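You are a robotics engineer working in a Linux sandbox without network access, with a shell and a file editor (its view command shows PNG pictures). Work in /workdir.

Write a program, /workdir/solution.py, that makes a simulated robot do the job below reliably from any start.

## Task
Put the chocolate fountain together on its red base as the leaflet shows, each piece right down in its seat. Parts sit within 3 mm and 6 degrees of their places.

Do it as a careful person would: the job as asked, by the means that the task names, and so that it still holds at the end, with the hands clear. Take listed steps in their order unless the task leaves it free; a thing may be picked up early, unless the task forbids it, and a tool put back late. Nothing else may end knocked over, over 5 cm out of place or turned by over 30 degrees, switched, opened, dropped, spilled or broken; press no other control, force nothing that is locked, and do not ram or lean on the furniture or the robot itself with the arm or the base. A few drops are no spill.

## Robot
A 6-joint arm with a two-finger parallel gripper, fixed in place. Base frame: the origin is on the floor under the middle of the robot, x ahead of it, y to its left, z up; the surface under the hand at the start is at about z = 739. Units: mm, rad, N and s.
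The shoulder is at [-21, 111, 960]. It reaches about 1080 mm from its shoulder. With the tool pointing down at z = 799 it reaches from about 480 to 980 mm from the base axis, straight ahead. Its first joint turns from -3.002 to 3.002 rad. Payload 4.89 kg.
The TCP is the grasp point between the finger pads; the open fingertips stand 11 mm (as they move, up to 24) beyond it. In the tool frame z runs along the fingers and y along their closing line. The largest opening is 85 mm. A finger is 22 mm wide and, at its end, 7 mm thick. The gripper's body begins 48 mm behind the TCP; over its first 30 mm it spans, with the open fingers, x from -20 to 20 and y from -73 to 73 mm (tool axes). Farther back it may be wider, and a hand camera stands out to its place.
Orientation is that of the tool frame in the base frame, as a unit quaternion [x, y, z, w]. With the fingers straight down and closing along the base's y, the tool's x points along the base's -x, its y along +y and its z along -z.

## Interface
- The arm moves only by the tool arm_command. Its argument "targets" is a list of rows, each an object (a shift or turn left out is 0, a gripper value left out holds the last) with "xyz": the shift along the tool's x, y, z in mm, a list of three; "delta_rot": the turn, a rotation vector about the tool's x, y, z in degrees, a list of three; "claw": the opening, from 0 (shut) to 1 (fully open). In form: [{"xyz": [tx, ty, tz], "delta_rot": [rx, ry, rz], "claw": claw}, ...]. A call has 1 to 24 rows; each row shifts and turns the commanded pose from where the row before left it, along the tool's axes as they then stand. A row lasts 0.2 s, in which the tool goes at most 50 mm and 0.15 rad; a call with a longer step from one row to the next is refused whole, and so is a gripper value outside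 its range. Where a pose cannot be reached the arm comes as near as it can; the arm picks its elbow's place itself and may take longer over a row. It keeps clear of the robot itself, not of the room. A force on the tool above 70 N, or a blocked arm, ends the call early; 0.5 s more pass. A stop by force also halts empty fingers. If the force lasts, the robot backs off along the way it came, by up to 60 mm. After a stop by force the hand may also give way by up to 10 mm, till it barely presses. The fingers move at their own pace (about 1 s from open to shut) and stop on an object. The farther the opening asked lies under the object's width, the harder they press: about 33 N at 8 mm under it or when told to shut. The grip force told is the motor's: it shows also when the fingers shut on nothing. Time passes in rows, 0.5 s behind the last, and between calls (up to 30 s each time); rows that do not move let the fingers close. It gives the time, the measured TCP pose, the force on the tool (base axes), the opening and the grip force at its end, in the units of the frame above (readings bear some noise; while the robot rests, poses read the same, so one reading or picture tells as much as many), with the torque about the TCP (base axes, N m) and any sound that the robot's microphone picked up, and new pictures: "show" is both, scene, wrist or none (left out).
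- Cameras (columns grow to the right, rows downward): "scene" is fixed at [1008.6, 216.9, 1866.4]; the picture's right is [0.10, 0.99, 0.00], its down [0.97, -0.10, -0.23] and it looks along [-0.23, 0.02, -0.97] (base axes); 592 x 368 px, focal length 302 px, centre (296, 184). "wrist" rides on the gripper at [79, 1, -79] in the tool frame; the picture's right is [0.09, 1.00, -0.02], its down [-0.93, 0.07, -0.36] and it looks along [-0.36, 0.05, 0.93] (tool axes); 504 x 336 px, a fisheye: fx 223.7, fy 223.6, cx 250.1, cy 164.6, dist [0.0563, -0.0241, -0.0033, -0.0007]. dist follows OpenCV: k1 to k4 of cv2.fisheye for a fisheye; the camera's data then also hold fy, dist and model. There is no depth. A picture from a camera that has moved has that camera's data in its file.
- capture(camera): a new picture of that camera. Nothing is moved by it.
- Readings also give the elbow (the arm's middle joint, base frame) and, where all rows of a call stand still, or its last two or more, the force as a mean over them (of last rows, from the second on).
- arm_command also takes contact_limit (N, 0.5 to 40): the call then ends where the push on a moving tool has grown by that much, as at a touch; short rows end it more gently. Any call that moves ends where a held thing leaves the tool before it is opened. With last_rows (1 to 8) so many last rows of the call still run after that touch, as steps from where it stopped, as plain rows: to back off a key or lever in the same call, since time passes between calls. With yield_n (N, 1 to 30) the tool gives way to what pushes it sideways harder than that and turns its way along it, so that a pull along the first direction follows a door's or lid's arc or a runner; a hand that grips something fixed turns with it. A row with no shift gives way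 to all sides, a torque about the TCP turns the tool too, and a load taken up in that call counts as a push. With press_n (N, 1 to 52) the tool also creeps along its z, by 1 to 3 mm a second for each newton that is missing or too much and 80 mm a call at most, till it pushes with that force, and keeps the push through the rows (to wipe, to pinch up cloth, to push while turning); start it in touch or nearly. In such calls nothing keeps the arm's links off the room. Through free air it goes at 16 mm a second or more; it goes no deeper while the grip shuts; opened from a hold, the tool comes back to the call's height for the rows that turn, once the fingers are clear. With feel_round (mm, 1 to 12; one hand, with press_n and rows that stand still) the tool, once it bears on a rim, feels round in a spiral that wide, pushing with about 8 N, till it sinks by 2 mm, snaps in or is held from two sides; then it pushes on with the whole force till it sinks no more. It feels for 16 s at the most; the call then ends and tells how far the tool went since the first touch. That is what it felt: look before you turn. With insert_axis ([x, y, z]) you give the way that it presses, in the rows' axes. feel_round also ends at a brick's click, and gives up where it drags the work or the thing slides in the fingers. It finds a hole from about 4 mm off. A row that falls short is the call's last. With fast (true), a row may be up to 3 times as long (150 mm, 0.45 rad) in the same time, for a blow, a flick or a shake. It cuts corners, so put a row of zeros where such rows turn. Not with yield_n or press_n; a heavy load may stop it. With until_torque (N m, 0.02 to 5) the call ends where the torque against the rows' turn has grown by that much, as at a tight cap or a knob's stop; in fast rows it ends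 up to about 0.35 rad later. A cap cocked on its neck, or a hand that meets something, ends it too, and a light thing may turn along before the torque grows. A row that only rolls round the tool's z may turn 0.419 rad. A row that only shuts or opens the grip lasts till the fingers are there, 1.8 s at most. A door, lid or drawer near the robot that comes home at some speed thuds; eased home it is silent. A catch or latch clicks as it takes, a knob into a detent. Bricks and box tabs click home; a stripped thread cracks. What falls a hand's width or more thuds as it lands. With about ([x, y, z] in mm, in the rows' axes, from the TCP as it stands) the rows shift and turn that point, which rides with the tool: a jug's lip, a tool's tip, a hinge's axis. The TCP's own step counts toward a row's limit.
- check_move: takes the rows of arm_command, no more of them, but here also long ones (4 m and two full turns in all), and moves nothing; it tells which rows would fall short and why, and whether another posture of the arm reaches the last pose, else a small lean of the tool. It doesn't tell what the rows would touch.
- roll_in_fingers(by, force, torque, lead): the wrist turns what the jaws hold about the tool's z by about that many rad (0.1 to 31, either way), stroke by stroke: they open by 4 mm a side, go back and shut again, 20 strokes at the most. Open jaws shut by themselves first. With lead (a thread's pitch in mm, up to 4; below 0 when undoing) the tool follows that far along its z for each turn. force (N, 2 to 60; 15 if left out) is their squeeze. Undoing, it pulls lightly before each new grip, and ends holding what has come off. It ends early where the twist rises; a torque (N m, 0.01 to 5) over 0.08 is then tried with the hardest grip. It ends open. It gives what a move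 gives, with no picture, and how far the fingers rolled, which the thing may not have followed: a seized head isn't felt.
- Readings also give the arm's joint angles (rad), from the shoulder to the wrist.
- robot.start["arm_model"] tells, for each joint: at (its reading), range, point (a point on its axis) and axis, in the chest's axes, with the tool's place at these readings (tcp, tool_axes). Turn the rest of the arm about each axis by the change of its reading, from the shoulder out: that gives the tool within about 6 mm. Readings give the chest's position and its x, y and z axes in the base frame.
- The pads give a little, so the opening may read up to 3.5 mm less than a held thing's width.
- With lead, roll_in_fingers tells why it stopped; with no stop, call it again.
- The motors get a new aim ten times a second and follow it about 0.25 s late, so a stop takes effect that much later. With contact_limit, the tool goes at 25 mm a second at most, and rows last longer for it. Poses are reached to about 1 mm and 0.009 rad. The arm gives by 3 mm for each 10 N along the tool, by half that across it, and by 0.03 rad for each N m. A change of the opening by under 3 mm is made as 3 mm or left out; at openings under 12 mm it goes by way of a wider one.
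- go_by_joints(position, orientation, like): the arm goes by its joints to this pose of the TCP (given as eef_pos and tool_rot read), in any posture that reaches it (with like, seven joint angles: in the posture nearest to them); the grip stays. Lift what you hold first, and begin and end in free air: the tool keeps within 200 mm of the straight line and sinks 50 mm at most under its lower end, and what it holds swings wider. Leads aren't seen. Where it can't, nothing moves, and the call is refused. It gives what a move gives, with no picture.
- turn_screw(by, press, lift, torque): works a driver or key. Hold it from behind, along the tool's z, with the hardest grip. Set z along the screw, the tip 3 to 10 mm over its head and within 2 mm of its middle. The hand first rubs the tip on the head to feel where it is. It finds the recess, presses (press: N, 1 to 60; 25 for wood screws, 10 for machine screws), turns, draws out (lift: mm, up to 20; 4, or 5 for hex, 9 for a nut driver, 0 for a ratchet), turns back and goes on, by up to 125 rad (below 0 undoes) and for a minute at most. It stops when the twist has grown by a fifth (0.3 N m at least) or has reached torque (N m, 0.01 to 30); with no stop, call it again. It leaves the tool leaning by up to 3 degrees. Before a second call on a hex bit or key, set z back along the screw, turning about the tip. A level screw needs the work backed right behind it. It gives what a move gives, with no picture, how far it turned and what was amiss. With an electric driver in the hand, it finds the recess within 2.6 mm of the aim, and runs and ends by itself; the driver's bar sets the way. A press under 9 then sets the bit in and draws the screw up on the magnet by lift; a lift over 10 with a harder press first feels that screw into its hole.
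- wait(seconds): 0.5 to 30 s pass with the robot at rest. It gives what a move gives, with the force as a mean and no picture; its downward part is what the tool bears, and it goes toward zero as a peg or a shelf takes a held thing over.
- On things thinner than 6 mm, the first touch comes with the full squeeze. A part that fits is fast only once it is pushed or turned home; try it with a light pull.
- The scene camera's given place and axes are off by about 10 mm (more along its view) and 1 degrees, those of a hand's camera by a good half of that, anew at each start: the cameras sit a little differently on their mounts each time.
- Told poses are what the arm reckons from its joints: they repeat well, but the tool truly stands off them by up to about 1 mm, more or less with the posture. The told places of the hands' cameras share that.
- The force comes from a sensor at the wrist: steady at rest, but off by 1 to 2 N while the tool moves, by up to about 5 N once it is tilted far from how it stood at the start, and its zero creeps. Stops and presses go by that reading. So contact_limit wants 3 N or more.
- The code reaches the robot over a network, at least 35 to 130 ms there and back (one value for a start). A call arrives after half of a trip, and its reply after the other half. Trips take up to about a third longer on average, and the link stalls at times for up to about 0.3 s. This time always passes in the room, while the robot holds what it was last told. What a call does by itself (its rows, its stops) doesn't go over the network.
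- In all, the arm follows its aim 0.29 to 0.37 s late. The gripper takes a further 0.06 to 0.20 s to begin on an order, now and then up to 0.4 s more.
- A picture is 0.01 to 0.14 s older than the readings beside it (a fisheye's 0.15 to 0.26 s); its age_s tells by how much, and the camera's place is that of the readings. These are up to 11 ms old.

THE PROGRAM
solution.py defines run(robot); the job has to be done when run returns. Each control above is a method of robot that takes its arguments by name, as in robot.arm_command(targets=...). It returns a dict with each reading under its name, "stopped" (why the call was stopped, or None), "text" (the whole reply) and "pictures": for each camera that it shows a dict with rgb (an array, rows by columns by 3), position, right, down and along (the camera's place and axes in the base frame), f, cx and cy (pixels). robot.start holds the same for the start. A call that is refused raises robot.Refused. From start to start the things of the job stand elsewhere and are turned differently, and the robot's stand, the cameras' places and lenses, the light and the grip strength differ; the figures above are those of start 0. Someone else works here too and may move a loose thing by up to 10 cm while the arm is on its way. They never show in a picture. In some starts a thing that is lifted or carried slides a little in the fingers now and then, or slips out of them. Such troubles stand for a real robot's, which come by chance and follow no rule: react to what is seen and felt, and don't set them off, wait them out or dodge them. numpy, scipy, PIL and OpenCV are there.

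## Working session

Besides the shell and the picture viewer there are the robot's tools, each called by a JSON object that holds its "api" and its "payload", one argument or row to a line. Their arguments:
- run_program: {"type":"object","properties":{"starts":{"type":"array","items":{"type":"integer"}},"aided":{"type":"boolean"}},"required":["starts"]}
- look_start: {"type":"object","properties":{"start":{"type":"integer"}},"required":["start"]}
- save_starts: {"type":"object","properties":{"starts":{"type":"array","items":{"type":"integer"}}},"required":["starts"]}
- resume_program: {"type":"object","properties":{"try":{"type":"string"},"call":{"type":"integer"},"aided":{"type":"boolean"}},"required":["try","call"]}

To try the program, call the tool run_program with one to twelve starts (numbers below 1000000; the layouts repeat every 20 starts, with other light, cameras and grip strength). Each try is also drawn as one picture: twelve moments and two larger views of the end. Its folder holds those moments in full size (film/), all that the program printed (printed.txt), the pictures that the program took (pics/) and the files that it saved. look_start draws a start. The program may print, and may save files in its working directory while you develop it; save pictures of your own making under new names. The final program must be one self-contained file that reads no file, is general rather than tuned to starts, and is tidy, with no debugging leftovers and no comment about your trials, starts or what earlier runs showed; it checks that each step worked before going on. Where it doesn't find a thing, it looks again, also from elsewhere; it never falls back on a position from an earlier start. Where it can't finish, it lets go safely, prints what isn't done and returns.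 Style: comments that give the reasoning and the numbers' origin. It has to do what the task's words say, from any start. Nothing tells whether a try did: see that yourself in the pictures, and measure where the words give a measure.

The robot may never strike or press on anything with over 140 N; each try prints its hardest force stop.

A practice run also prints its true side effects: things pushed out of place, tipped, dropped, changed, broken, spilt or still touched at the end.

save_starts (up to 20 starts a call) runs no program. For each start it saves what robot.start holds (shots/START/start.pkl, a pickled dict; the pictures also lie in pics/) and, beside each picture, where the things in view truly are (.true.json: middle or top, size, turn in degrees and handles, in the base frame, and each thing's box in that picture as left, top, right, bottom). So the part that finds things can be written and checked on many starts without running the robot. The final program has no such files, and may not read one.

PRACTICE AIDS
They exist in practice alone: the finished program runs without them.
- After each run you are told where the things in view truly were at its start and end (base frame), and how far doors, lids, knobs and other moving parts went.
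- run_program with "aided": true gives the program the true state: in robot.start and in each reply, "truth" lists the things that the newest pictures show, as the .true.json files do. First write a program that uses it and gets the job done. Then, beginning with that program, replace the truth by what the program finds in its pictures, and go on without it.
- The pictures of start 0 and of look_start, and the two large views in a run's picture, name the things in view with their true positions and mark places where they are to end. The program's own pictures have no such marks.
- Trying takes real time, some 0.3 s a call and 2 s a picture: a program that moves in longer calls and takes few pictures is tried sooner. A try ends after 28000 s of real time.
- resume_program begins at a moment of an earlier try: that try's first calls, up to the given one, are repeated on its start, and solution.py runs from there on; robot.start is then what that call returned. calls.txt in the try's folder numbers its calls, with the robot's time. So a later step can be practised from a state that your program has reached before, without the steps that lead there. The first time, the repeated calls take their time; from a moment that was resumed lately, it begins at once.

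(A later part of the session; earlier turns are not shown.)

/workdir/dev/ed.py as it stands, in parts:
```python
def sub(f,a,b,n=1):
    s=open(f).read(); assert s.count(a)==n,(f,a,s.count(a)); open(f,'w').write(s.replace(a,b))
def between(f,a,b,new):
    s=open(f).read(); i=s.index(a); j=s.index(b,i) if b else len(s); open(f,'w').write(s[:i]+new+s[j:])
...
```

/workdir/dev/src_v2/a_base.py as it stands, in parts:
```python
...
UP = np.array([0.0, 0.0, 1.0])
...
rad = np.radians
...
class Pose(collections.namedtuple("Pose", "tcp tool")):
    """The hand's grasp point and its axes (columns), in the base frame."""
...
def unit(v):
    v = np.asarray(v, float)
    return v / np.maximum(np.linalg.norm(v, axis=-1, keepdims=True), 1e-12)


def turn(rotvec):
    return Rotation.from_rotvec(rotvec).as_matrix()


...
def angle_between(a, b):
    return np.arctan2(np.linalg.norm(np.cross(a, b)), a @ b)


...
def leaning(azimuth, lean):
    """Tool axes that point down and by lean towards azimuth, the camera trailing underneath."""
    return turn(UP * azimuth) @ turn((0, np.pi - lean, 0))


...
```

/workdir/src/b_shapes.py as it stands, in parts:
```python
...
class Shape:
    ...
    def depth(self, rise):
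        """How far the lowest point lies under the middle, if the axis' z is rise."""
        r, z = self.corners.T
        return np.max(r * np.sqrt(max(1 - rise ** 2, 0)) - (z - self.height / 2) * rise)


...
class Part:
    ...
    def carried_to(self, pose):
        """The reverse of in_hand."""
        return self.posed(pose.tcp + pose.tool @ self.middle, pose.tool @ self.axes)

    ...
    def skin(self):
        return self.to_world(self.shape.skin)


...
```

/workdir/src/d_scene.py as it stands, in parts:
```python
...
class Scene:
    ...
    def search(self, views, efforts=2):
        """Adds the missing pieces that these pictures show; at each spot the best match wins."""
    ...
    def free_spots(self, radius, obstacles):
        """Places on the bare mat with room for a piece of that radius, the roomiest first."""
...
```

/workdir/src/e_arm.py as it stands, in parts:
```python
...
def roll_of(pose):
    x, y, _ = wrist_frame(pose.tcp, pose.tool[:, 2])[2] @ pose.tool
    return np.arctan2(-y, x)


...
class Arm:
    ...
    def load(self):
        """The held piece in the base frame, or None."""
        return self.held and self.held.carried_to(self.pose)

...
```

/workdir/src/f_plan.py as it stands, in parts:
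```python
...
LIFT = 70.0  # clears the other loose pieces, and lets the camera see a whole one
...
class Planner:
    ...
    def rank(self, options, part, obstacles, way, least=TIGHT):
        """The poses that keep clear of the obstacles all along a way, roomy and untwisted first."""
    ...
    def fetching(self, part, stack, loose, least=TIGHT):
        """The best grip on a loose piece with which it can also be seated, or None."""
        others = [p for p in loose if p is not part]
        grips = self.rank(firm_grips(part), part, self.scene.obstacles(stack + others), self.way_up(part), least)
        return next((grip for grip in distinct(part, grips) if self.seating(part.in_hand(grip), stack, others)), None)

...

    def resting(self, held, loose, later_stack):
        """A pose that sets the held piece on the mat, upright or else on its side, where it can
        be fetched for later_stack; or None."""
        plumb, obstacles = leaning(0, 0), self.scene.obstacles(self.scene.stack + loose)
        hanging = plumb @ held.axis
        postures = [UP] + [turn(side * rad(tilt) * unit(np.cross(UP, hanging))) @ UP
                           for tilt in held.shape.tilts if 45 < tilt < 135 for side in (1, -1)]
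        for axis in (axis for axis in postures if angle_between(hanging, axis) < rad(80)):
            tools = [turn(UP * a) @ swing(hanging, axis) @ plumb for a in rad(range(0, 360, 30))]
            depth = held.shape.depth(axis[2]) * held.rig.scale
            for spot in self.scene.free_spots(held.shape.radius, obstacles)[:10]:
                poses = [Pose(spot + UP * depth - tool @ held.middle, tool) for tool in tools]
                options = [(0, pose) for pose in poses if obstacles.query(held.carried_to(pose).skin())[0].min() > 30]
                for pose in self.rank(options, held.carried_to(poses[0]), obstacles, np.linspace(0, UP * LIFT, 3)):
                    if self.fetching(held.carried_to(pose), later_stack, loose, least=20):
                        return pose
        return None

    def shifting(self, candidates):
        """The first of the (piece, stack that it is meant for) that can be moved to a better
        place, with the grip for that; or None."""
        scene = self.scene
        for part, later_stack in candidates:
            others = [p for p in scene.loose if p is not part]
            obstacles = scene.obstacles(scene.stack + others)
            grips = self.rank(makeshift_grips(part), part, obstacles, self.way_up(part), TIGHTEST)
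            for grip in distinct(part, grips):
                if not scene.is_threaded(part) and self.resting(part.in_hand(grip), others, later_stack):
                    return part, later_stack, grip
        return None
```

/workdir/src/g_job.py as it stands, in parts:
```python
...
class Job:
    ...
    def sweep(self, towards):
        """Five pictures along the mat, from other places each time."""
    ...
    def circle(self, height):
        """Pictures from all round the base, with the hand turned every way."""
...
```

```bash
cd /workdir && cat src/g_job.py
```

```text
# --------------------------------------------------------------------------------- the job

HIGH = TABLE_Z + 350  # the fingertips are then 60 mm over the leaflet, the tallest thing about
ATTEMPTS = 30  # how often the work is taken up again after a trouble

# Sideways corrections for a piece that stops short.  A spigot finds its socket from 1.5 mm off
# (0.7 mm of play and a chamfer), so these two rings cover errors of up to 4 mm.
NUDGES = [np.zeros(3)] + [r * heading(a) for r, count in ((1.5, 6), (3.0, 9))
                          for a in np.linspace(0, 2 * np.pi, count, endpoint=False)]


def is_seated(part, seat):
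    """Whether the part sits within the task's 3 mm and 6 degrees."""
    return np.linalg.norm(part.middle - seat.middle) < 3 and part.tilt < rad(6)


def track(part, view):
    """Refines a resting part's pose with one more picture; False if that shows it gone."""
    if not is_there(part, [view]):
        return False
    part.views = nearest(part.views + [view], part.middle, 7) or [view]
    _, now = best_pose([part], part.views, 4, 4)
    part.middle, part.axes = now.middle, now.axes
    return True


class Job:
    def __init__(self, robot):
        self.robot, self.scene = robot, Scene()
        self.arm = Arm(robot, self.scene)
        self.plan = Planner(self.arm, self.scene)
        self.sweeps = 0
        self.calibrated = False
        self.close_ups = []  # pictures that contradicted the scene, kept for the next search
        self.taken_from = None  # the pose in which the held piece was gripped

    # ---- looking round

    def look_from_above(self, azimuth, radius):
        # The camera is tilted 25 degrees towards the fingers; leaning back makes up for half of that.
        self.arm.travel(raised(Pose(heading(azimuth) * radius, leaning(azimuth, rad(-14))), HIGH))
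        if self.arm.opening < 50:
            self.arm.set_opening(85)
        return self.arm.look()

    def sweep(self, towards):
        """Five pictures along the mat, from other places each time."""
        radius, shift = ((730, 0), (770, 7), (670, -7))[self.sweeps % 3]
        self.sweeps += 1
        side = 1 if azimuth_of(self.arm.pose.tcp) > azimuth_of(towards) else -1
        self.scene.overview = [self.look_from_above(azimuth_of(towards) + rad(side * a + shift), radius)
                               for a in (28, 14, 0, -14, -28)]
        return list(self.scene.overview)

    def circle(self, height):
        """Pictures from all round the base, with the hand turned every way."""
        views, foot = [], self.scene.foot
        for turned, lean, back, aside in ((70, 35, 90, 30), (100, 0, -20, 40), (0, 0, 20, -70),
                                          (0, 40, 100, 0), (-50, 35, 80, 0), (-100, 0, -20, -40)):
            azimuth = azimuth_of(foot) + rad(turned)
            pose = raised(Pose(foot + turn(UP * azimuth) @ (-back, aside, height), leaning(azimuth, rad(lean))), 0)
            if self.arm.clearance(pose, self.arm.opening, self.scene.obstacles(self.scene.parts)) > 40:
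                self.arm.travel(pose)
                views.append(self.arm.look())
        return views

    def get_bearings(self):
        """Finds the base, the fixtures and the pieces, and calibrates the hand's camera on them."""
        arm, scene = self.arm, self.scene
        arm.travel(raised(arm.pose, HIGH))
        for hint in base_hints(self.robot.capture(camera="scene")["pictures"]["scene"]):
            scene.find_base(self.sweep(hint), hint)
            if scene.stack:
                break
        else:
            self.look_from_above(-np.copysign(rad(40), arm.pose.tcp[1]), 500)  # the arm may have hidden it
            raise Trouble("the red base is not to be seen")
        scene.find_fixtures(scene.overview)
        # Turning the hand tells the camera's mounting error from the base's own position.
        # 250 mm up, the hand is well over the standing auger.
        views = scene.overview + self.circle(250)
        fit(scene.stack, views, (12, 12, 10, 8, 6, 4, 3, 2, 2, 1.5, 1.5), slack=20, sway=0.01, calibrate=True)
        scene.stack[0].views = list(views)
        scene.find_fixtures(scene.overview)
        scene.search(views)
        fit(scene.parts, views, (2, 1.5, 1.5), calibrate=True)
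        self.calibrated = True
        log("rig", scene.rig.mount * [1e3, 1e3, 1e3, 1, 1, 1], f"{scene.rig.scale:.4f}")  #DBG
        for p in scene.parts: log(" ", p, support(p, views))  #DBG
        pickle.dump(dict(mount=scene.rig.mount, scale=scene.rig.scale, fixtures=scene.leaflet, parts=[(p.kind, p.middle, p.axes) for p in scene.parts]), open("scene.pkl", "wb")); pickle.dump(self.robot.start, open("start.pkl", "wb"))  #DBG
        if scene.missing():
            self.take_stock()

    def take_stock(self):
        """Looks over the whole table again, and from more places if a piece is missing."""
        scene = self.scene
        views, self.close_ups = self.close_ups + self.sweep(scene.foot), []
        scene.update(views)
        if scene.missing():
            scene.search(views + self.circle(320) + self.sweep(scene.foot))  # the fountain is up to 270 mm tall
        for p in scene.loose: log("  stock", p)  #DBG

    # ---- handling

    def watch_held(self):
        """Takes a picture and finds in it how the held piece now lies in the fingers."""
        view = self.arm.look()
        pose, held = view.pose, self.arm.held
        # One picture tells depth and tilt poorly, so the piece is first taken not to have moved.
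        part = held.carried_to(pose)
        fit([part], [view], slack=0.2, sway=0.003)
        score = support(part, [view])
        # Between flat pads it can only slide along them and turn about their normal.  The auger
        # is held by a few points of its flight, and may also roll and skew.
        motions = [(0.7, [turn((0, a, 0)) for a in rad(range(-21, 22, 7))], (-6, 0, 6, 12)),
                   (0.5, [turn((0, a, 0)) for a in rad(range(-60, 61, 10))], (-6, 0, 6, 12))]
        if held.shape.flight:
            motions[1] = 0.5, [turn(rad((a, b, 0))) @ turn(held.axis * rad(spin)) for a in range(-16, 17, 8)
                               for b in range(-16, 17, 8) for spin in range(0, 360, 60)], (0,)
        pivot = UP * GRIP_DEPTH
        for enough, turns, depths in motions:
            if score < enough:
                guesses = [held.posed(pivot + (x, 0, z) + t @ (held.middle - pivot), t @ held.axes).carried_to(pose)
                           for t in turns for x in (-7, 0, 7) for z in depths]
                slid = best_pose([best_pose(guesses, [view], 3, 3, keep=5)[1]], [view], 3, 3)
                between_pads = slid[1].in_hand(pose).at(held.to_own(pivot)[2])
                if slid[0] > max(score + 0.1, STILL_THERE) and abs(between_pads[1]) < 2.5:
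                    score, part = slid
        log("  held", score, "d", part.in_hand(pose).at(0) - held.at(0), "rot", np.degrees(np.cross(held.axis, part.in_hand(pose).axis)), part, "w", self.arm.opening, "F", self.arm.reading.get("mean force"))  #DBG
        if score < 0.25:
            raise Trouble(f"the {held.kind} has turned in the fingers")
        self.arm.held = part.in_hand(pose)
        return view

    def pick_up(self, part, grip):
        arm, scene = self.arm, self.scene
        held, way, lying = part.in_hand(grip), self.plan.way_up(part), part.tilt > rad(45)
        self.plan.used.append(grip)
        log("pick", part, grip, "gap", arm.clearance(grip, open_width(part), scene.obstacles([p for p in scene.parts if p is not part])))  #DBG
        arm.set_opening(open_width(part))
        arm.travel(grip.shifted(UP * hover_height(scene.stack) if scene.is_threaded(part) else way[2]))
        for shift in (way[1], way[0], None):
            view = arm.look()
            # From afar a column looks much the same either way up.
            if not track(part, view) or best_pose([part.flipped()], part.views, 3, 3)[0] > support(part, part.views):
                scene.loose.remove(part)
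                self.close_ups = [view]
                raise Trouble(f"the {part.kind} does not lie as it was seen before")
            log("  seen", part, support(part, [view]))  #DBG
            if shift is not None:
                tool = swing(grip.tool @ held.axis, part.axis) @ grip.tool
                goal = Pose(part.middle - tool @ held.middle + shift, tool)
                # Beside a lying piece the fingertips come within a millimetre or two of the ground.
                if not arm.creep(goal) and np.linalg.norm(arm.pose.tcp - goal.tcp) > (7 if lying else 3):
                    raise Trouble(f"the hand touched something on its way to the {part.kind}")
        if lying and part.shape.flight:  # it is so thin that they have to go right down
            arm.creep(arm.pose.shifted(UP * -6), step=1.2)
            arm.follow([arm.pose.shifted(UP * 1)])
        scene.loose.remove(part)
        arm.held, self.taken_from = part.in_hand(arm.pose), arm.pose
        arm.set_opening(0)
        self.watch_held()
        if not scene.is_threaded(part):
            if not all(arm.creep(self.taken_from.shifted(shift), force=15) for shift in way[1:]):
                raise Trouble(f"the {part.kind} is caught on something")
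            self.watch_held()

    def let_go(self, part):
        """Opens the fingers and backs out; gives the piece as two pictures then show it, or None."""
        arm = self.arm
        arm.held = None
        arm.set_opening(open_width(part))
        views = [arm.look()]
        self.back_out()
        views.append(arm.look())
        score, found = best_pose([part], views, 4, 4)
        log("  released", part, "->", score, found)  #DBG
        found.views = views
        return found if score > STILL_THERE else None

    def back_out(self):
        """Draws the open fingers 45 mm away, along themselves or upwards, whichever has more room."""
        arm, obstacles = self.arm, self.scene.obstacles(self.scene.parts)
        arm.creep(max((arm.pose.shifted(45 * way) for way in (-arm.pose.tool[:, 2], UP)),
                      key=lambda pose: min(arm.clearance(pose, arm.opening, obstacles), 10)))

    def lower(self, foot, top):
        """Lowers the held piece until its foot bears on the seat, over which the auger stands by top."""
        arm, kind = self.arm, self.arm.held.kind
        weight = arm.push
        fit_length = 15 if kind == "auger" else 9  # of the motor's shaft, or of a spigot

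        def over(point, height):
            return carrying(arm.held, point + UP * height, arm.pose.tool)

        def left():
            return arm.load.at(0)[2] - foot[2]

        # Each stage mends the aim while it goes down, as that is when the arm is most exact.
        stages = ([top + 20, top + 5] if top > 30 else []) + [fit_length + 22, fit_length + 5, -5]
        for height in [h for h in stages if h < left()]:
            # A column may fit the auger snugly, and then takes a firm push all the way.  A socket
            # is first felt for lightly: pressed on a rim, a piece would turn in the fingers.
            light = 25 if height > 0 else max(arm.push - weight, 0) + 6
            tries = [(nudge, light) for nudge in NUDGES[:7]] + [(nudge, light + 20) for nudge in NUDGES]
            for count, (nudge, force) in enumerate(tries):
                if count:
                    arm.follow([arm.pose.shifted(UP * 3)])
                    arm.creep(over(foot + nudge, left() + 1), force=25)
                arrived = arm.creep(over(foot + nudge, height), 4.0 if height > 0 else 1.2, force + weight - arm.push)
                log(" stage", height, "nudge", nudge, force, "arrived", arrived, "off", arm.load.at(0) - foot, "push", arm.push - weight)  #DBG
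                if not arrived and 1.5 < left() < fit_length - 2.5:  # it has entered, but sits tight
                    arm.creep(arm.pose.shifted(UP * -(left() + 12)), 1.2, force + 20)
                    log(" firm", left())  #DBG
                self.watch_held()
                too_tight = kind == "column piece" and not arrived and fit_length + 3 < left() < top - 10
                if too_tight or (height < 0 and abs(left()) < 2.5):
                    return
                if arrived and height > 0:
                    foot = foot + nudge
                    break
            else:
                break
        raise Trouble(f"the {kind} does not go into its seat")

    def push_down(self, column):
        """Pushes on the rim of a column that sits too tight on the auger for the grip to move it."""
        arm, stack = self.arm, self.scene.stack
        grip, seat = self.plan.fetching(column, stack, self.scene.loose), seat_on(stack)
        if not grip:
            return column
        home = grip.shifted(seat.at(column.shape.height) - column.at(GRIPS[column.kind].lowest))
        arm.set_opening(open_width(column))
        arm.travel(home.shifted(UP * (column.middle[2] - seat.middle[2] + 10)))
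        arm.set_opening(25)  # clear of the auger's 18 mm, and over the rim
        arm.creep(home.shifted(UP * -18), step=3.0, force=40)  # the arm gives by some 0.5 mm a newton
        log(" pushed", arm.pose.tcp - home.tcp, arm.push)  #DBG
        arm.follow([arm.pose.shifted(UP * 20)])
        return self.let_go(seat)

    def finish(self, part):
        """Adds a released piece to the stack, once it is seen to sit right."""
        scene, seat = self.scene, seat_on(self.scene.stack)
        if part and part.kind == "column piece" and scene.is_threaded(part) and not is_seated(part, seat):
            part = self.push_down(part)
        if part: log("SEATED?", part.kind, part.at(0) - seat.at(0), part.middle - seat.middle, np.degrees(part.tilt), "t", self.arm.reading["time"])  #DBG
        if not part or not is_seated(part, seat):
            scene.loose += [part] if part else []
            raise Trouble(f"the {seat.kind} is not right down in its seat")
        scene.stack.append(part)

    def bring_over(self):
        """Carries the held piece over the fountain, and makes sure of both in a picture."""
        arm, scene, stack = self.arm, self.scene, self.scene.stack
        pose = self.plan.seating(arm.held, stack, scene.loose)
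        if pose:
            # It stays low until it is beside the fountain, so that it cannot fall far.
            away, obstacles = (arm.pose.tcp - pose.tcp) * (1, 1, 0), scene.obstacles(scene.parts)
            on_mat = pose.shifted(scene.foot - seat_on(stack).at(0) + unit(away) * min(level_length(away), 220))
            for beside in (on_mat.shifted(UP * (LIFT + more)) for more in (0, 35, 70, 105)):
                if arm.clearance(beside, arm.opening, obstacles, arm.held) > 20:
                    arm.travel(beside)
                    break
            arm.travel(pose.shifted(UP * hover_height(stack)))
            view = self.watch_held()
            if not is_there(max(stack[:2], key=lambda part: len(view.outline(part)[0])), [view], GONE):
                raise Trouble("the fountain is no longer where it was")
            track(stack[STEPS[len(stack)][1]], view)
        if not pose or not self.plan.seating(arm.held, stack, scene.loose):
            raise Trouble(f"the {arm.held.kind} cannot be seated as it is held")

    def put_on(self):
        arm, stack = self.arm, self.scene.stack
        if not self.scene.is_threaded(arm.load):
            self.bring_over()
        self.lower(seat_on(stack).at(0), headroom(stack))
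        self.finish(self.let_go(arm.load))

    def put_down(self, later_stack):
        """Sets the held piece down in a better place, or else back where it came from."""
        arm = self.arm
        pose = self.plan.resting(arm.held, self.scene.loose, later_stack) or self.taken_from
        log("put down", pose, arm.held.carried_to(pose))  #DBG
        arm.travel(pose.shifted(UP * LIFT))
        self.watch_held()
        if arm.creep(pose.shifted(UP * 15)):
            arm.creep(pose.shifted(UP * -10), step=1.2)
        expected = arm.load
        self.scene.loose.append(self.let_go(expected) or expected)

    def next_step(self):
        """Seats the next piece, or moves one that is out of the hand's way to where it is not."""
        scene, plan = self.scene, self.plan
        kind = STEPS[len(scene.stack)][0]
        for part in plan.choices(scene.stack, scene.loose)[:1]:
            view = self.look_from_above(azimuth_of(part.middle), np.clip(level_length(part.middle), 600, 770))
            if not all(is_there(p, [view]) for p in scene.loose if level_length(p.middle - view.eye) < 450):
                self.take_stock()
        choices = plan.choices(scene.stack, scene.loose)
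        if not choices:
            raise Trouble(f"the {kind} is not to be seen")
        part = choices[0]
        if kind == "column piece" and scene.is_threaded(part) and part.middle[2] > seat_on(scene.stack).middle[2] + 12:
            scene.loose.remove(part)  # it has stuck on the auger, short of its socket
            self.finish(part)
            return
        fetch, shift = plan.next_piece(scene.stack, scene.loose), None
        if not fetch:
            # The hand needs up to 200 mm of room beside a piece.
            neighbours = [p for p in scene.loose if 0 < level_length(p.middle - part.middle) < 200]
            shift = plan.shifting((p, scene.stack) for p in choices + neighbours)
        elif kind == "auger":  # once it stands it bars the way to the far side, so that is cleared first
            shift = plan.shifting(plan.stranded())
        if shift:
            part, later_stack, grip = shift
            self.pick_up(part, grip)
            self.put_down(later_stack)
        elif fetch:
            self.pick_up(*fetch)
            self.put_on()
        else:
            raise Trouble(f"the hand cannot get at the {kind}")

    def withdraw(self):
        """Gets the hand empty and clear after a trouble."""
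        arm, scene = self.arm, self.scene
        part = arm.load
        if not part:
            if arm.opening > 5:
                arm.set_opening(max(arm.opening, 50))
            self.back_out()
        elif len(scene.stack) > 2 and scene.is_threaded(part):
            scene.loose.append(self.let_go(part) or part)  # lifted, it might pull the auger out
        else:
            arm.creep(arm.pose.shifted(UP * 30), force=15)
            self.put_down(scene.stack)

    def work(self):
        """Does what is left of the job, from whatever state an earlier attempt has left."""
        if self.calibrated:
            self.withdraw()
            self.take_stock()
        else:
            self.get_bearings()
        for _ in range(2 * len(STEPS)):  # a bound on moving pieces about
            if len(self.scene.stack) == len(STEPS):
                return
            self.next_step()
            if len(self.scene.stack) == len(STEPS):
                self.take_stock()
        raise Trouble("moving the pieces about does not help")

    def give_up(self):
        """Leaves nothing in the hand and the hand clear."""
        arm = self.arm
        try:
            self.withdraw()
        except Trouble:
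            held, arm.held = arm.held, None
            if held:
                arm.creep(arm.pose.shifted(UP * (TABLE_Z - arm.pose.tcp[2])))
                arm.set_opening(open_width(held))
            arm.creep(arm.pose.shifted(UP * LIFT))


def run(robot):
    job = Job(robot)
    for _ in range(ATTEMPTS):
        try:
            job.work()
            print("The fountain is put together; each piece was felt and seen to sit in its seat.")
            return
        except (Trouble, robot.Refused) as trouble:
            print(f"Trouble: {trouble}.")
            log("TROUBLE", trouble)  #DBG
            TROUBLES.append(str(trouble))  #DBG
            if TROUBLES[-3:].count(str(trouble)) > 2 and "slipped" not in str(trouble): break  #DBG
    job.give_up()
    print("Not put on:", ", ".join(kind for kind, _, _ in STEPS[max(len(job.scene.stack), 1):]))
```

```bash
cd /workdir && cat dev/build.sh dev/inject.py dev/debug.py dev/sum.sh dev/ed.py; echo ------; cat dev/t_rand.py; echo -----; cat dev/lib0.py; ls runs
```

```text
#!/bin/bash
# build.sh dev | final | FILE (dev plus that test harness)
cd /workdir
if [ "$1" = final ]; then cat src/*.py | grep -v '#DBG$' > solution.py; elif [ "$1" = dev ]; then cat src/*.py dev/debug.py > solution.py; else cat src/*.py dev/debug.py $1 > solution.py; fi
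python3 -m py_compile solution.py && wc -l solution.py

# dev only: let each piece fall once, at a random point of its carry
_follow, _bring = Arm.follow, Job.bring_over
INJ = dict(left=None, done=set(), rng=None)
def follow(self, poses, **limits):
    if INJ['left'] is not None and self.held:
        n = INJ['left']
        if n < len(poses):
            INJ['left'] = None
            _follow(self, poses[:n])
            log("INJECT", self.load)
            self.reading = self.robot.arm_command(targets=[{"claw": (self.opening + 5) / 85}])
            self.reading = self.robot.wait(seconds=1.0)
            self.set_opening(0)
            return _follow(self, poses[n:], **limits)
        INJ['left'] -= len(poses)
    return _follow(self, poses, **limits)
def bring(self):
    if INJ['rng'] is None: INJ['rng'] = np.random.default_rng(int(abs(self.scene.rig.mount[3]) * 1e6))
    k = len(self.scene.stack)
    if k not in INJ['done'] and k > 1:
        INJ['done'].add(k); INJ['left'] = int(INJ['rng'].uniform(0, 50))
    try: _bring(self)
    finally: INJ['left'] = None
Arm.follow, Job.bring_over = follow, bring
import pickle, time, atexit
np.set_printoptions(suppress=True, linewidth=200, precision=1)
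DUMP = []; TROUBLES = []
QUIET = False
def fmt(x):
    if isinstance(x, Part): return f"<{x.kind} foot {x.at(0).round(1)} tilt {np.degrees(x.tilt):.1f}@{np.degrees(azimuth_of(x.axis)):.0f}>"
    if isinstance(x, Pose): return f"<tcp {x.tcp.round(1)} lean {np.degrees(angle_between(x.tool[:,2],-UP)):.0f} az {np.degrees(azimuth_of(x.tool[:,1]))-90:.0f}>"
    if isinstance(x, (float, np.floating)): return f"{x:.2f}"
    if isinstance(x, np.ndarray): return np.array2string(x, precision=2, suppress_small=True)
    return str(x)
def log(*a):
    if not QUIET: print(f"[{len(DUMP)}]", *map(fmt, a), flush=True, file=open("log.txt", "a"))
def dump(view):
    DUMP.append(1)
    pickle.dump(dict(data=view.data, tcp=view.pose.tcp, tool=view.pose.tool, opening=view.opening, mount=view.rig.mount, scale=view.rig.scale,
                     parts=[(p.kind, p.middle, p.axes) for p in view.parts]), open(f"v{len(DUMP):03d}.pkl", "wb"))
#!/bin/bash
# short digest of runs
for d in "$@"; do echo "== $d"; python3 - $d <<'P'
import sys,re
L=open(sys.argv[1]+'/log.txt').read().splitlines(); out=[]; cur=''
num=lambda s:[float(x) for x in re.findall(r'-?\d+\.?\d*',s)]
for l in L:
    n=l[1:l.index(']')]; t=l[l.index(']')+1:].strip()
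    if t.startswith('pick'): cur=f"[{n}] {t[6:9]} gap{num(t)[-1]:.0f} lean{num(t)[-3]:.0f}"; push=0
    elif t.startswith('stage'):
        v=num(t)
        if v[-1]>4 and 'True' in t and not push: cur+=f' drag{v[-1]:.0f}'; push=1
        if 'False' in t: cur+=f' ({v[-4]:.1f},{v[-3]:.1f})@{v[-2]:.1f}'
    elif t.startswith('firm'): cur+=' '+t
    elif t.startswith('held'):
        v=num(t)
        if v[0]<0.5 or max(map(abs,v[1:4]))>1.8 or max(map(abs,v[4:7]))>2.5: cur+=f' [{n} held {v[0]} d{v[1]:.1f},{v[2]:.1f},{v[3]:.1f} r{v[5]:.0f}]'
    elif t.startswith('SEATED'): v=num(t); print(cur,f'=> {v[3]:.1f},{v[4]:.1f},{v[5]:.1f} tilt {v[6]:.1f}'); cur=''
    elif t.startswith('TROUBLE') or t.startswith('put down'): print(cur,f'[{n}]',t[:90]); cur=''
    elif t.startswith('track') and num(t)[-2]<0.35: print(f'[{n}]',t[:90])
print(cur)
P
done
def sub(f,a,b,n=1):
    s=open(f).read(); assert s.count(a)==n,(f,a,s.count(a)); open(f,'w').write(s.replace(a,b))
def between(f,a,b,new):
    s=open(f).read(); i=s.index(a); j=s.index(b,i) if b else len(s); open(f,'w').write(s[:i]+new+s[j:])
A,B,C,D,E,F,G=['src/'+n+'.py' for n in 'a_base b_shapes c_vision d_scene e_arm f_plan g_job'.split()]
------
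# random fallen poses: can the planner recover?
import sys; args=sys.argv[1:]; sys.argv=['']
exec(open('dev/t_plan.py').read())
rng=np.random.default_rng(int(args[0])); res=collections.defaultdict(collections.Counter)
for d in args[1:]:
  for step,tilt in ((2,90),(3,90),(5,180),(6,131),(8,118),(9,67),(9,180)):
    sc=load_scene(d); arm=Arm(Fake(pickle.load(open(d+'/start.pkl','rb'))),sc); pl=Planner(arm,sc)
    while len(sc.stack)<step: sc.loose.remove(pl.choices(sc.stack,sc.loose)[0]); sc.stack.append(seat_on(sc.stack))
    p0=pl.choices(sc.stack,sc.loose)[0]; sc.loose.remove(p0); base=list(sc.loose); ob=sc.obstacles(sc.parts)
    for k in range(6):
        while True:
            ax=turn(heading(rng.uniform(0,7))*rad(tilt+.3)); m=p0.middle+(sc.foot-p0.middle)*rng.uniform(0,.6)+rng.normal(0,40,3); m[2]=sc.foot[2]+p0.shape.depth(ax[2,2])*sc.rig.scale
            p=p0.posed(m,ax)
            if ob.query(p.skin())[0].min()>4 and level_length(m-sc.foot)>80: break
        sc.loose=base+[p]; t0=time.time()
        if pl.fetching(p,sc.stack,sc.loose): r='direct'
        else:
            sh=pl.shifting([(p,sc.stack)])
            if sh: q=pl.resting(p.in_hand(sh[2]),base,sc.stack); r='shift%.0f'%np.degrees(p.in_hand(sh[2]).carried_to(q).tilt)
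            else: r='NOREST' if pl.rank(makeshift_grips(p),p,ob,pl.way_up(p),3) else 'NOGRIP%.0f'%ob.query(p.skin())[0].min()
        res[p.kind,tilt][r]+=1
for k,v in res.items(): print(k,dict(v))
-----
import numpy as np, cv2, pickle
from scipy.spatial.transform import Rotation as Rot
D=np.radians
def unit(v):
    v=np.asarray(v,float); return v/np.linalg.norm(v)
def turn(v): return Rot.from_rotvec(v).as_matrix()

class Arm:
    def __init__(s, robot):
        s.r=robot; s.last=robot.start
    @property
    def p(s): return np.array(s.last['eef_pos'],float)
    @property
    def R(s): return Rot.from_quat(s.last['tool_rot']).as_matrix()
    def rows(s,p,R,step=45,astep=0.14):
        p0=s.p; R0=s.R
        rv=Rot.from_matrix(R0.T@R).as_rotvec()
        n=max(1,int(np.ceil(max(np.linalg.norm(p-p0)/step,np.linalg.norm(rv)/astep))))
        out=[]; Rc=R0
        for i in range(n):
            out.append({'xyz':(Rc.T@(p-p0)/n).tolist(),'delta_rot':np.degrees(rv/n).tolist()})
            Rc=Rc@Rot.from_rotvec(rv/n).as_matrix()
        return out
    def go(s,p=None,R=None,step=45,claw=None,v=False,**kw):
        p=s.p if p is None else np.asarray(p,float); R=s.R if R is None else R
        c=s.r.check_move(targets=s.rows(p,R,1000,3))['text']
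        if 'every row' not in c:
            print('UNREACH',p.round(),c); return False
        rows=s.rows(p,R,step)
        if claw is not None: rows[0]['claw']=claw
        for i in range(0,len(rows),24):
            s.last=s.r.arm_command(targets=rows[i:i+24],**kw)
            if s.last['stopped']:
                print('STOP',s.last['stopped'],s.p,s.last['ft_force']); return False
        if v or np.linalg.norm(s.p-p)>2 or np.linalg.norm(s.last['ft_force'])>6:
            print('go',p.round(1),'err',(s.p-p).round(2),np.degrees(Rot.from_matrix(s.R@R.T).as_rotvec()).round(2),'F',s.last['ft_force'],'w',s.last['grip_width'],'t',s.last['time'])
        return True
    def claw(s,c):
        s.last=s.r.arm_command(targets=[{'claw':c}]); print('claw',c,s.last['grip_width'],s.last['finger_force'],s.last['ft_force'])
    def wait(s,t=0.5):
        s.last=s.r.wait(seconds=t); return s.last
    def snap(s,name,cam='wrist'):
        s.wait()
        c=s.r.capture(camera=cam)
        d=dict(c['pictures'][cam]); d['eef']=s.last['eef_pos']; d['rot']=s.last['tool_rot']; d['truth']=c.get('truth'); d['width']=s.last['grip_width']
        pickle.dump(d,open(f'cap_{name}.pkl','wb'))
        return d

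def frame(z,x):
    z=unit(z); x=np.asarray(x,float); x=unit(x-z*(x@z)); return np.column_stack([x,np.cross(z,x),z])
def down(az,tilt=0):
    d=np.array([np.cos(az),np.sin(az),0]); up=np.array([0,0,1.])
    return frame(d*np.sin(tilt)-up*np.cos(tilt),-d*np.cos(tilt)-up*np.sin(tilt))
003_start1
004_start1
005_start13
006_start13
007_start13
008_start13
009_start20
009_start21
009_start22
009_start23
009_start24
009_start25
009_start26
009_start27
009_start28
009_start29
010_start13
011_start13
012_start13
013_start13
014_start10
014_start11
014_start12
014_start13
015_start11
016_start11
016_start12
016_start14
016_start17
016_start24
016_start28
017_start35
017_start36
017_start37
017_start38
017_start39
017_start40
017_start41
017_start42
```

View /workdir/start0/pics/000_scene.png

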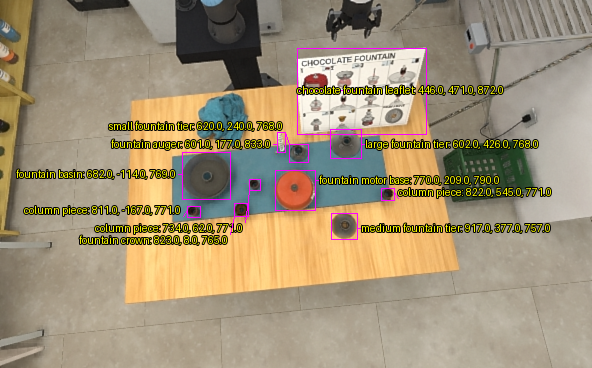

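```bash
cd /workdir && ls shots | tr '\n' ' ' && python3 - <<'P'
import json,glob,cv2,numpy as np
tiles=[]
for s in list(range(0,20))+list(range(100,110)):
    fs=glob.glob(f'shots/{s}/pics/*scene.png')
    if not fs: continue
    im=cv2.imread(fs[0]); t=json.load(open(glob.glob(f'shots/{s}/pics/*scene*.true.json')[0]))
    things=t if isinstance(t,list) else t.get('things',t)
    for th in things:
        if 'leaflet' in th['name']:
            l,tp,r,b=map(int,th['box'])
            tiles.append(cv2.resize(im[max(tp,0):b,max(l,0):r],(320,210),interpolation=cv2.INTER_CUBIC))
print(len(tiles))
while len(tiles)%5: tiles.append(tiles[0]*0)
cv2.imwrite('dev/a.png',np.vstack([np.hstack(tiles[i:i+5]) for i in range(0,len(tiles),5)]))
P
```

```text
0 1 10 100 101 102 103 104 105 106 107 108 109 11 110 111 112 113 114 115 116 117 118 119 12 120 121 122 123 124 125 126 127 128 129 13 130 131 132 133 134 135 136 137 138 139 14 15 16 17 18 19 2 3 4 5 6 7 8 9 18
```

View /workdir/dev/a.png

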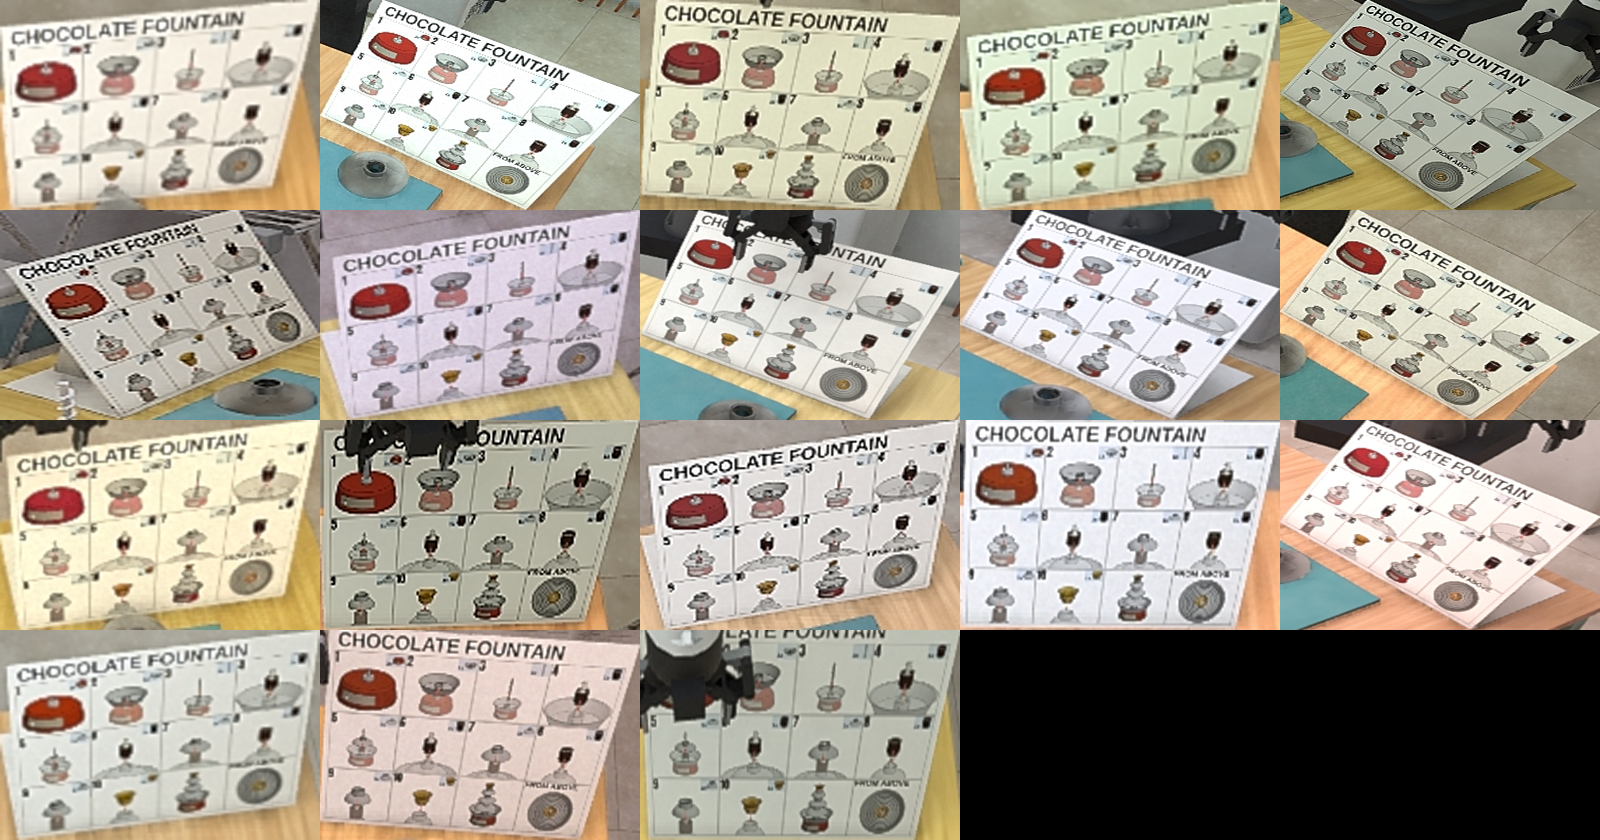

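```bash
cd /workdir && cp -r src dev/src_v3 && python3 - <<'P'
exec(open('dev/ed.py').read())
sub(G,"""            scene.search(views + self.circle(320) + self.sweep(scene.foot))  # the fountain is up to 270 mm tall
""","""            views += self.circle(320)  # the fountain is up to 270 mm tall
            scene.search(views + self.sweep(scene.foot), efforts=3)
""")
between(F,"    def resting(self","    def shifting(",'''    def resting(self, held, loose, later_stack):
        """A pose that sets the held piece on the mat, upright or else on its side, where it can
        be fetched for later_stack; or None."""
        shape, plumb, obstacles = held.shape, leaning(0, 0), self.scene.obstacles(self.scene.stack + loose)
        hanging = plumb @ held.axis
        hinge, hang = unit(np.cross(UP, hanging)), angle_between(hanging, UP)
        tilts = [0] + [side * tilt for tilt in shape.tilts if 45 < tilt < 135 for side in (1, -1)]
        spots = self.scene.free_spots(shape.radius, obstacles)[:10]

        def on_mat(spot, tilt, turned):
            tool = turn(UP * turned) @ turn(hinge * (tilt - hang)) @ plumb
            return Pose(spot + UP * shape.depth(np.cos(tilt)) * held.rig.scale - tool @ held.middle, tool)

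        # All but the auger tip over at more than 30 degrees, so they settle if let go short of that.
        for tilt, short in itertools.product(rad(tilts), rad((0,) if shape.flight else (0, 12, 24))):
            for spot in spots if abs(tilt + short - hang) < rad(80) else ():
                turns = sorted(rad(range(0, 360, 30)), key=lambda a: abs(roll_of(on_mat(spot, tilt + short, a))))
                for pose, settled in ((on_mat(spot, tilt + short, a), on_mat(spot, tilt, a)) for a in turns):
                    part = held.carried_to(pose)
                    if (obstacles.query(part.skin())[0].min() > 30
                            and self.rank([(0, pose)], part, obstacles, np.linspace(0, UP * LIFT, 3), least=15)
                            and self.fetching(held.carried_to(settled), later_stack, loose, least=20)):
                        return pose
        return None

''')
P
dev/build.sh dev; cat dev/t_plan.py; (time python3 dev/t_rand.py 1 runs/017_start36 runs/017_start38 runs/017_start40) 2>&1 | tail -12
```

```text
1519 solution.py
exec(open('dev/common.py').read())
class Fake:
    def __init__(s,st): s.start=st
def setpose(arm,p,op): arm.reading=dict(eef_pos=p.tcp,tool_rot=Rotation.from_matrix(p.tool).as_quat(),grip_width=op)
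def load_scene(d):
    D=pickle.load(open(d+'/scene.pkl','rb')); sc=Scene(); sc.rig.mount,sc.rig.scale=D['mount'],D['scale']; sc.fixtures=D['fixtures']
    P=[Part(k,sc.rig,m,a) for k,m,a in D['parts']]
    sc.stack,sc.loose=P[:1],P[1:]
    sc.overview=[load(f'{d}/cap_s{k}.pkl',sc.rig) for k in range(3)] if os.path.exists(d+'/cap_s0.pkl') else [loadv(d,k,sc.rig) for k in range(1,6)]
    sc.find_fixtures(sc.overview)
    return sc
for d in sys.argv[1:]:
    sc=load_scene(d); arm=Arm(Fake(pickle.load(open(d+'/start.pkl','rb'))),sc); pl=Planner(arm,sc); out=[]; t0=time.time()
    while len(sc.stack)<10:
        kind=STEPS[len(sc.stack)][0]
        f=pl.next_piece(sc.stack,sc.loose); sh=pl.shifting((p,sc.stack) for p in pl.choices(sc.stack,sc.loose)) if not f else pl.shifting(pl.stranded()) if kind=='auger' else None
        if sh:
            p,ls,g=sh; sc.loose.remove(p); q=pl.resting(p.in_hand(g),sc.loose,ls); c=arm.clearance(g,open_width(p),sc.obstacles(sc.parts)); sc.loose.append(p.in_hand(g).carried_to(q)); out.append(f"SHIFT {fmt(p)} {fmt(g)} c{c:.0f} {fmt(sc.loose[-1])}"); continue
        if not f: out.append(kind+' NONE'); break
        part,g=f; sc.loose.remove(part)
        ob=sc.obstacles(sc.parts); held=part.in_hand(g); s=pl.seating(held,sc.stack,sc.loose)
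        rel=lambda g:(np.degrees(azimuth_of(g.tool[:,1])-azimuth_of(g.tcp))-90+180)%360-180
        txt=f"{kind[:3]} r{level_length(part.middle):.0f} {np.degrees(np.arccos(-held.axis[2])):.0f} c{arm.clearance(g,open_width(part),ob):.0f}>{arm.clearance(s,open_width(part),ob):.0f}"
        try:
            az=azimuth_of(part.middle); top=raised(Pose(heading(az)*np.clip(level_length(part.middle),600,770),leaning(az,rad(-14))),HIGH)
            arm.held=None; sc.loose.append(part); arm.route(top,40); setpose(arm,top,56); r=arm.route(g.shifted(pl.way_up(part)[2]),40); sc.loose.remove(part)
            setpose(arm,g.shifted(pl.way_up(part)[2]),36); arm.held=held; h=s.shifted(UP*hover_height(sc.stack)); away=(arm.pose.tcp-s.tcp)*(1,1,0); b=s.shifted(sc.foot-seat_on(sc.stack).at(0)+UP*LIFT+unit(away)*min(level_length(away),220))
            if arm.clearance(b,36,sc.obstacles(sc.parts),held)>20: r=arm.route(b,25); txt+=f" low{max(p.tcp[2] for p in r)-b.tcp[2]:.0f}"; setpose(arm,b,36)
            r=arm.route(h,25); txt+=f" n{len(r)}"
        except Trouble as e:
            txt+=' NOROUTE'
            if part in sc.loose: sc.loose.remove(part)
        setpose(arm,s.shifted(-45*s.tool[:,2]),56)
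        out.append(txt)
        sc.stack.append(seat_on(sc.stack))
    print(d[-2:],round(time.time()-t0),' | '.join(out))
('auger', 90) {'shift90': 7, 'direct': 8, 'shift0': 1, 'NOGRIP15': 1, 'NOGRIP7': 1}
('column piece', 90) {'shift90': 7, 'direct': 3, 'shift12': 1, 'shift24': 7}
('column piece', 180) {'shift90': 10, 'shift114': 4, 'shift102': 4}
('medium tier', 131) {'NOREST': 9, 'shift24': 3, 'NOGRIP27': 1, 'NOGRIP20': 1, 'NOGRIP88': 1, 'NOGRIP62': 1, 'NOGRIP11': 1, 'NOGRIP132': 1}
('small tier', 118) {'direct': 3, 'shift118': 8, 'NOGRIP50': 1, 'NOGRIP47': 1, 'NOGRIP15': 1, 'NOGRIP7': 1, 'NOGRIP46': 1, 'NOGRIP38': 1, 'NOGRIP28': 1}
('crown', 67) {'shift0': 3, 'direct': 13, 'shift67': 1, 'NOGRIP5': 1}
('crown', 180) {'shift79': 18}

real	2m49.359s
user	2m46.134s
sys	0m0.357s
```

```bash
cd /workdir && cat dev/t_det.py | head -40; (python3 dev/t_det.py runs/009_* runs/014_start10 > dev/o1.txt 2>&1 &  python3 dev/t_det.py runs/016_* runs/017_* > dev/o2.txt 2>&1; wait); cat dev/o1.txt dev/o2.txt | cut -c1-250
```

```text
import sys; runs=sys.argv[1:]; sys.argv=['']
exec(open('dev/t_plan.py').read())
for d in runs:
    st=pickle.load(open(d+'/start.pkl','rb')); D=pickle.load(open(d+'/scene.pkl','rb'))
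    sc=Scene(); t0=time.time(); rig=sc.rig
    if os.path.exists(d+'/cap_s0.pkl'): S=[load(f'{d}/cap_s{k}.pkl',rig) for k in range(3)]; C=[load(f,rig) for f in sorted(glob.glob(d+'/cap_c*.pkl'))]
    else:
        n=int(open(d+'/log.txt').readline().split(']')[0][1:]); V=[loadv(d,k,rig) for k in range(1,n+1)]; S,C=V[:5],V[5:]
        for v in V: v.parts=[]
    sc.find_base(S,base_hints(st['pictures']['scene'])[0])
    fit(sc.stack,S+C,reaches=(12,12,10,8,6,4,3,2,2,1.5,1.5),slack=20,sway=0.01,calibrate=True)
    sc.find_fixtures(S)
    def err(p): return min([np.linalg.norm(p.middle-m) for k,m,a in D['parts'] if k==p.kind] or [0])
    L=[]; log=lambda *a:L.append(a)
    sc.search(S+C)
    sco={id(p):x for _,p,x,e in L}
    print(d[-2:],round(time.time()-t0),len(L),len(sc.parts),'min %.2f'%min(sco[id(p)] for p in sc.loose),'err %.1f'%max(map(err,sc.parts)),'leaf',(sc.leaflet[:1400].mean(0)-D['fixtures'][:1400].mean(0)).round() if d[5:8]>'015' else '',len(sc.leaflet),'wrong:',' '.join(f"{p.kind[:3]}:{sc_:.2f}" for _,p,sc_,e in sorted(L,key=lambda a:-a[2]) if sc_>0.45 and err(p)>6))
20 20 24 10 min 0.60 err 0.7 leaf  1408 wrong: sma:0.47 col:0.46
21 20 24 10 min 0.61 err 7.1 leaf  1408 wrong: bas:0.61 col:0.50 cro:0.48 sma:0.48 cro:0.46
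22 19 24 10 min 0.66 err 5.3 leaf  1408 wrong: col:0.50 cro:0.46
23 18 24 10 min 0.59 err 2.0 leaf  1408 wrong: cro:0.46 sma:0.45
24 20 24 10 min 0.65 err 0.7 leaf  1408 wrong: col:0.55 cro:0.55 cro:0.46 sma:0.46
25 19 24 10 min 0.65 err 4.4 leaf  1408 wrong: col:0.49 cro:0.47 col:0.46
26 19 24 10 min 0.64 err 0.8 leaf  1408 wrong: cro:0.49 sma:0.49 col:0.48 cro:0.46 col:0.46
27 19 24 10 min 0.66 err 1.9 leaf  1408 wrong: cro:0.54 col:0.51
28 19 24 10 min 0.59 err 1.0 leaf  1408 wrong: cro:0.60 cro:0.51 col:0.49
29 19 24 10 min 0.64 err 1.2 leaf  1408 wrong: col:0.53 cro:0.48 cro:0.46
10 21 24 10 min 0.66 err 1.6 leaf  1408 wrong: cro:0.49 sma:0.48 col:0.48 med:0.45
11 22 24 10 min 0.68 err 2.4 leaf [ 2.  7. -0.] 1408 wrong: col:0.47 cro:0.47 med:0.46 sma:0.46
12 23 24 10 min 0.66 err 0.6 leaf [0. 0. 0.] 1408 wrong: col:0.51 cro:0.49 cro:0.47 med:0.46
14 23 24 10 min 0.59 err 1.3 leaf [ 2. -1.  0.] 1408 wrong: cro:0.49 sma:0.49 col:0.48 cro:0.45
17 21 24 10 min 0.57 err 1.3 leaf [0. 3. 0.] 1408 wrong: col:0.53 cro:0.48 sma:0.48
24 23 24 10 min 0.62 err 0.8 leaf [0. 0. 0.] 1408 wrong: cro:0.53 col:0.51 sma:0.45
28 21 24 10 min 0.59 err 1.4 leaf [3. 2. 0.] 1408 wrong: cro:0.53 cro:0.53 med:0.48 col:0.46
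35 21 24 10 min 0.59 err 0.6 leaf [-0.  1.  0.] 1408 wrong: col:0.51
36 24 24 10 min 0.62 err 0.7 leaf [-1. -0.  0.] 1408 wrong: col:0.52 cro:0.52 sma:0.46 col:0.45
37 21 24 10 min 0.58 err 1.6 leaf [ 1. 45.  0.] 1408 wrong: col:0.53 cro:0.49
38 22 24 10 min 0.53 err 1.8 leaf [ 2. -3.  0.] 1408 wrong: col:0.47
39 22 24 10 min 0.54 err 0.9 leaf [ 1. -1.  0.] 1408 wrong: cro:0.53 col:0.52 cro:0.51 sma:0.47
40 21 24 10 min 0.64 err 0.7 leaf [ 0. -1.  0.] 1408 wrong: cro:0.48 col:0.48
41 23 24 10 min 0.63 err 0.7 leaf [-2.  1.  0.] 1408 wrong: col:0.51 sma:0.49 cro:0.49 cro:0.49
42 23 24 10 min 0.61 err 2.3 leaf [0. 4. 0.] 1408 wrong: cro:0.51 col:0.50 cro:0.50 med:0.47
```

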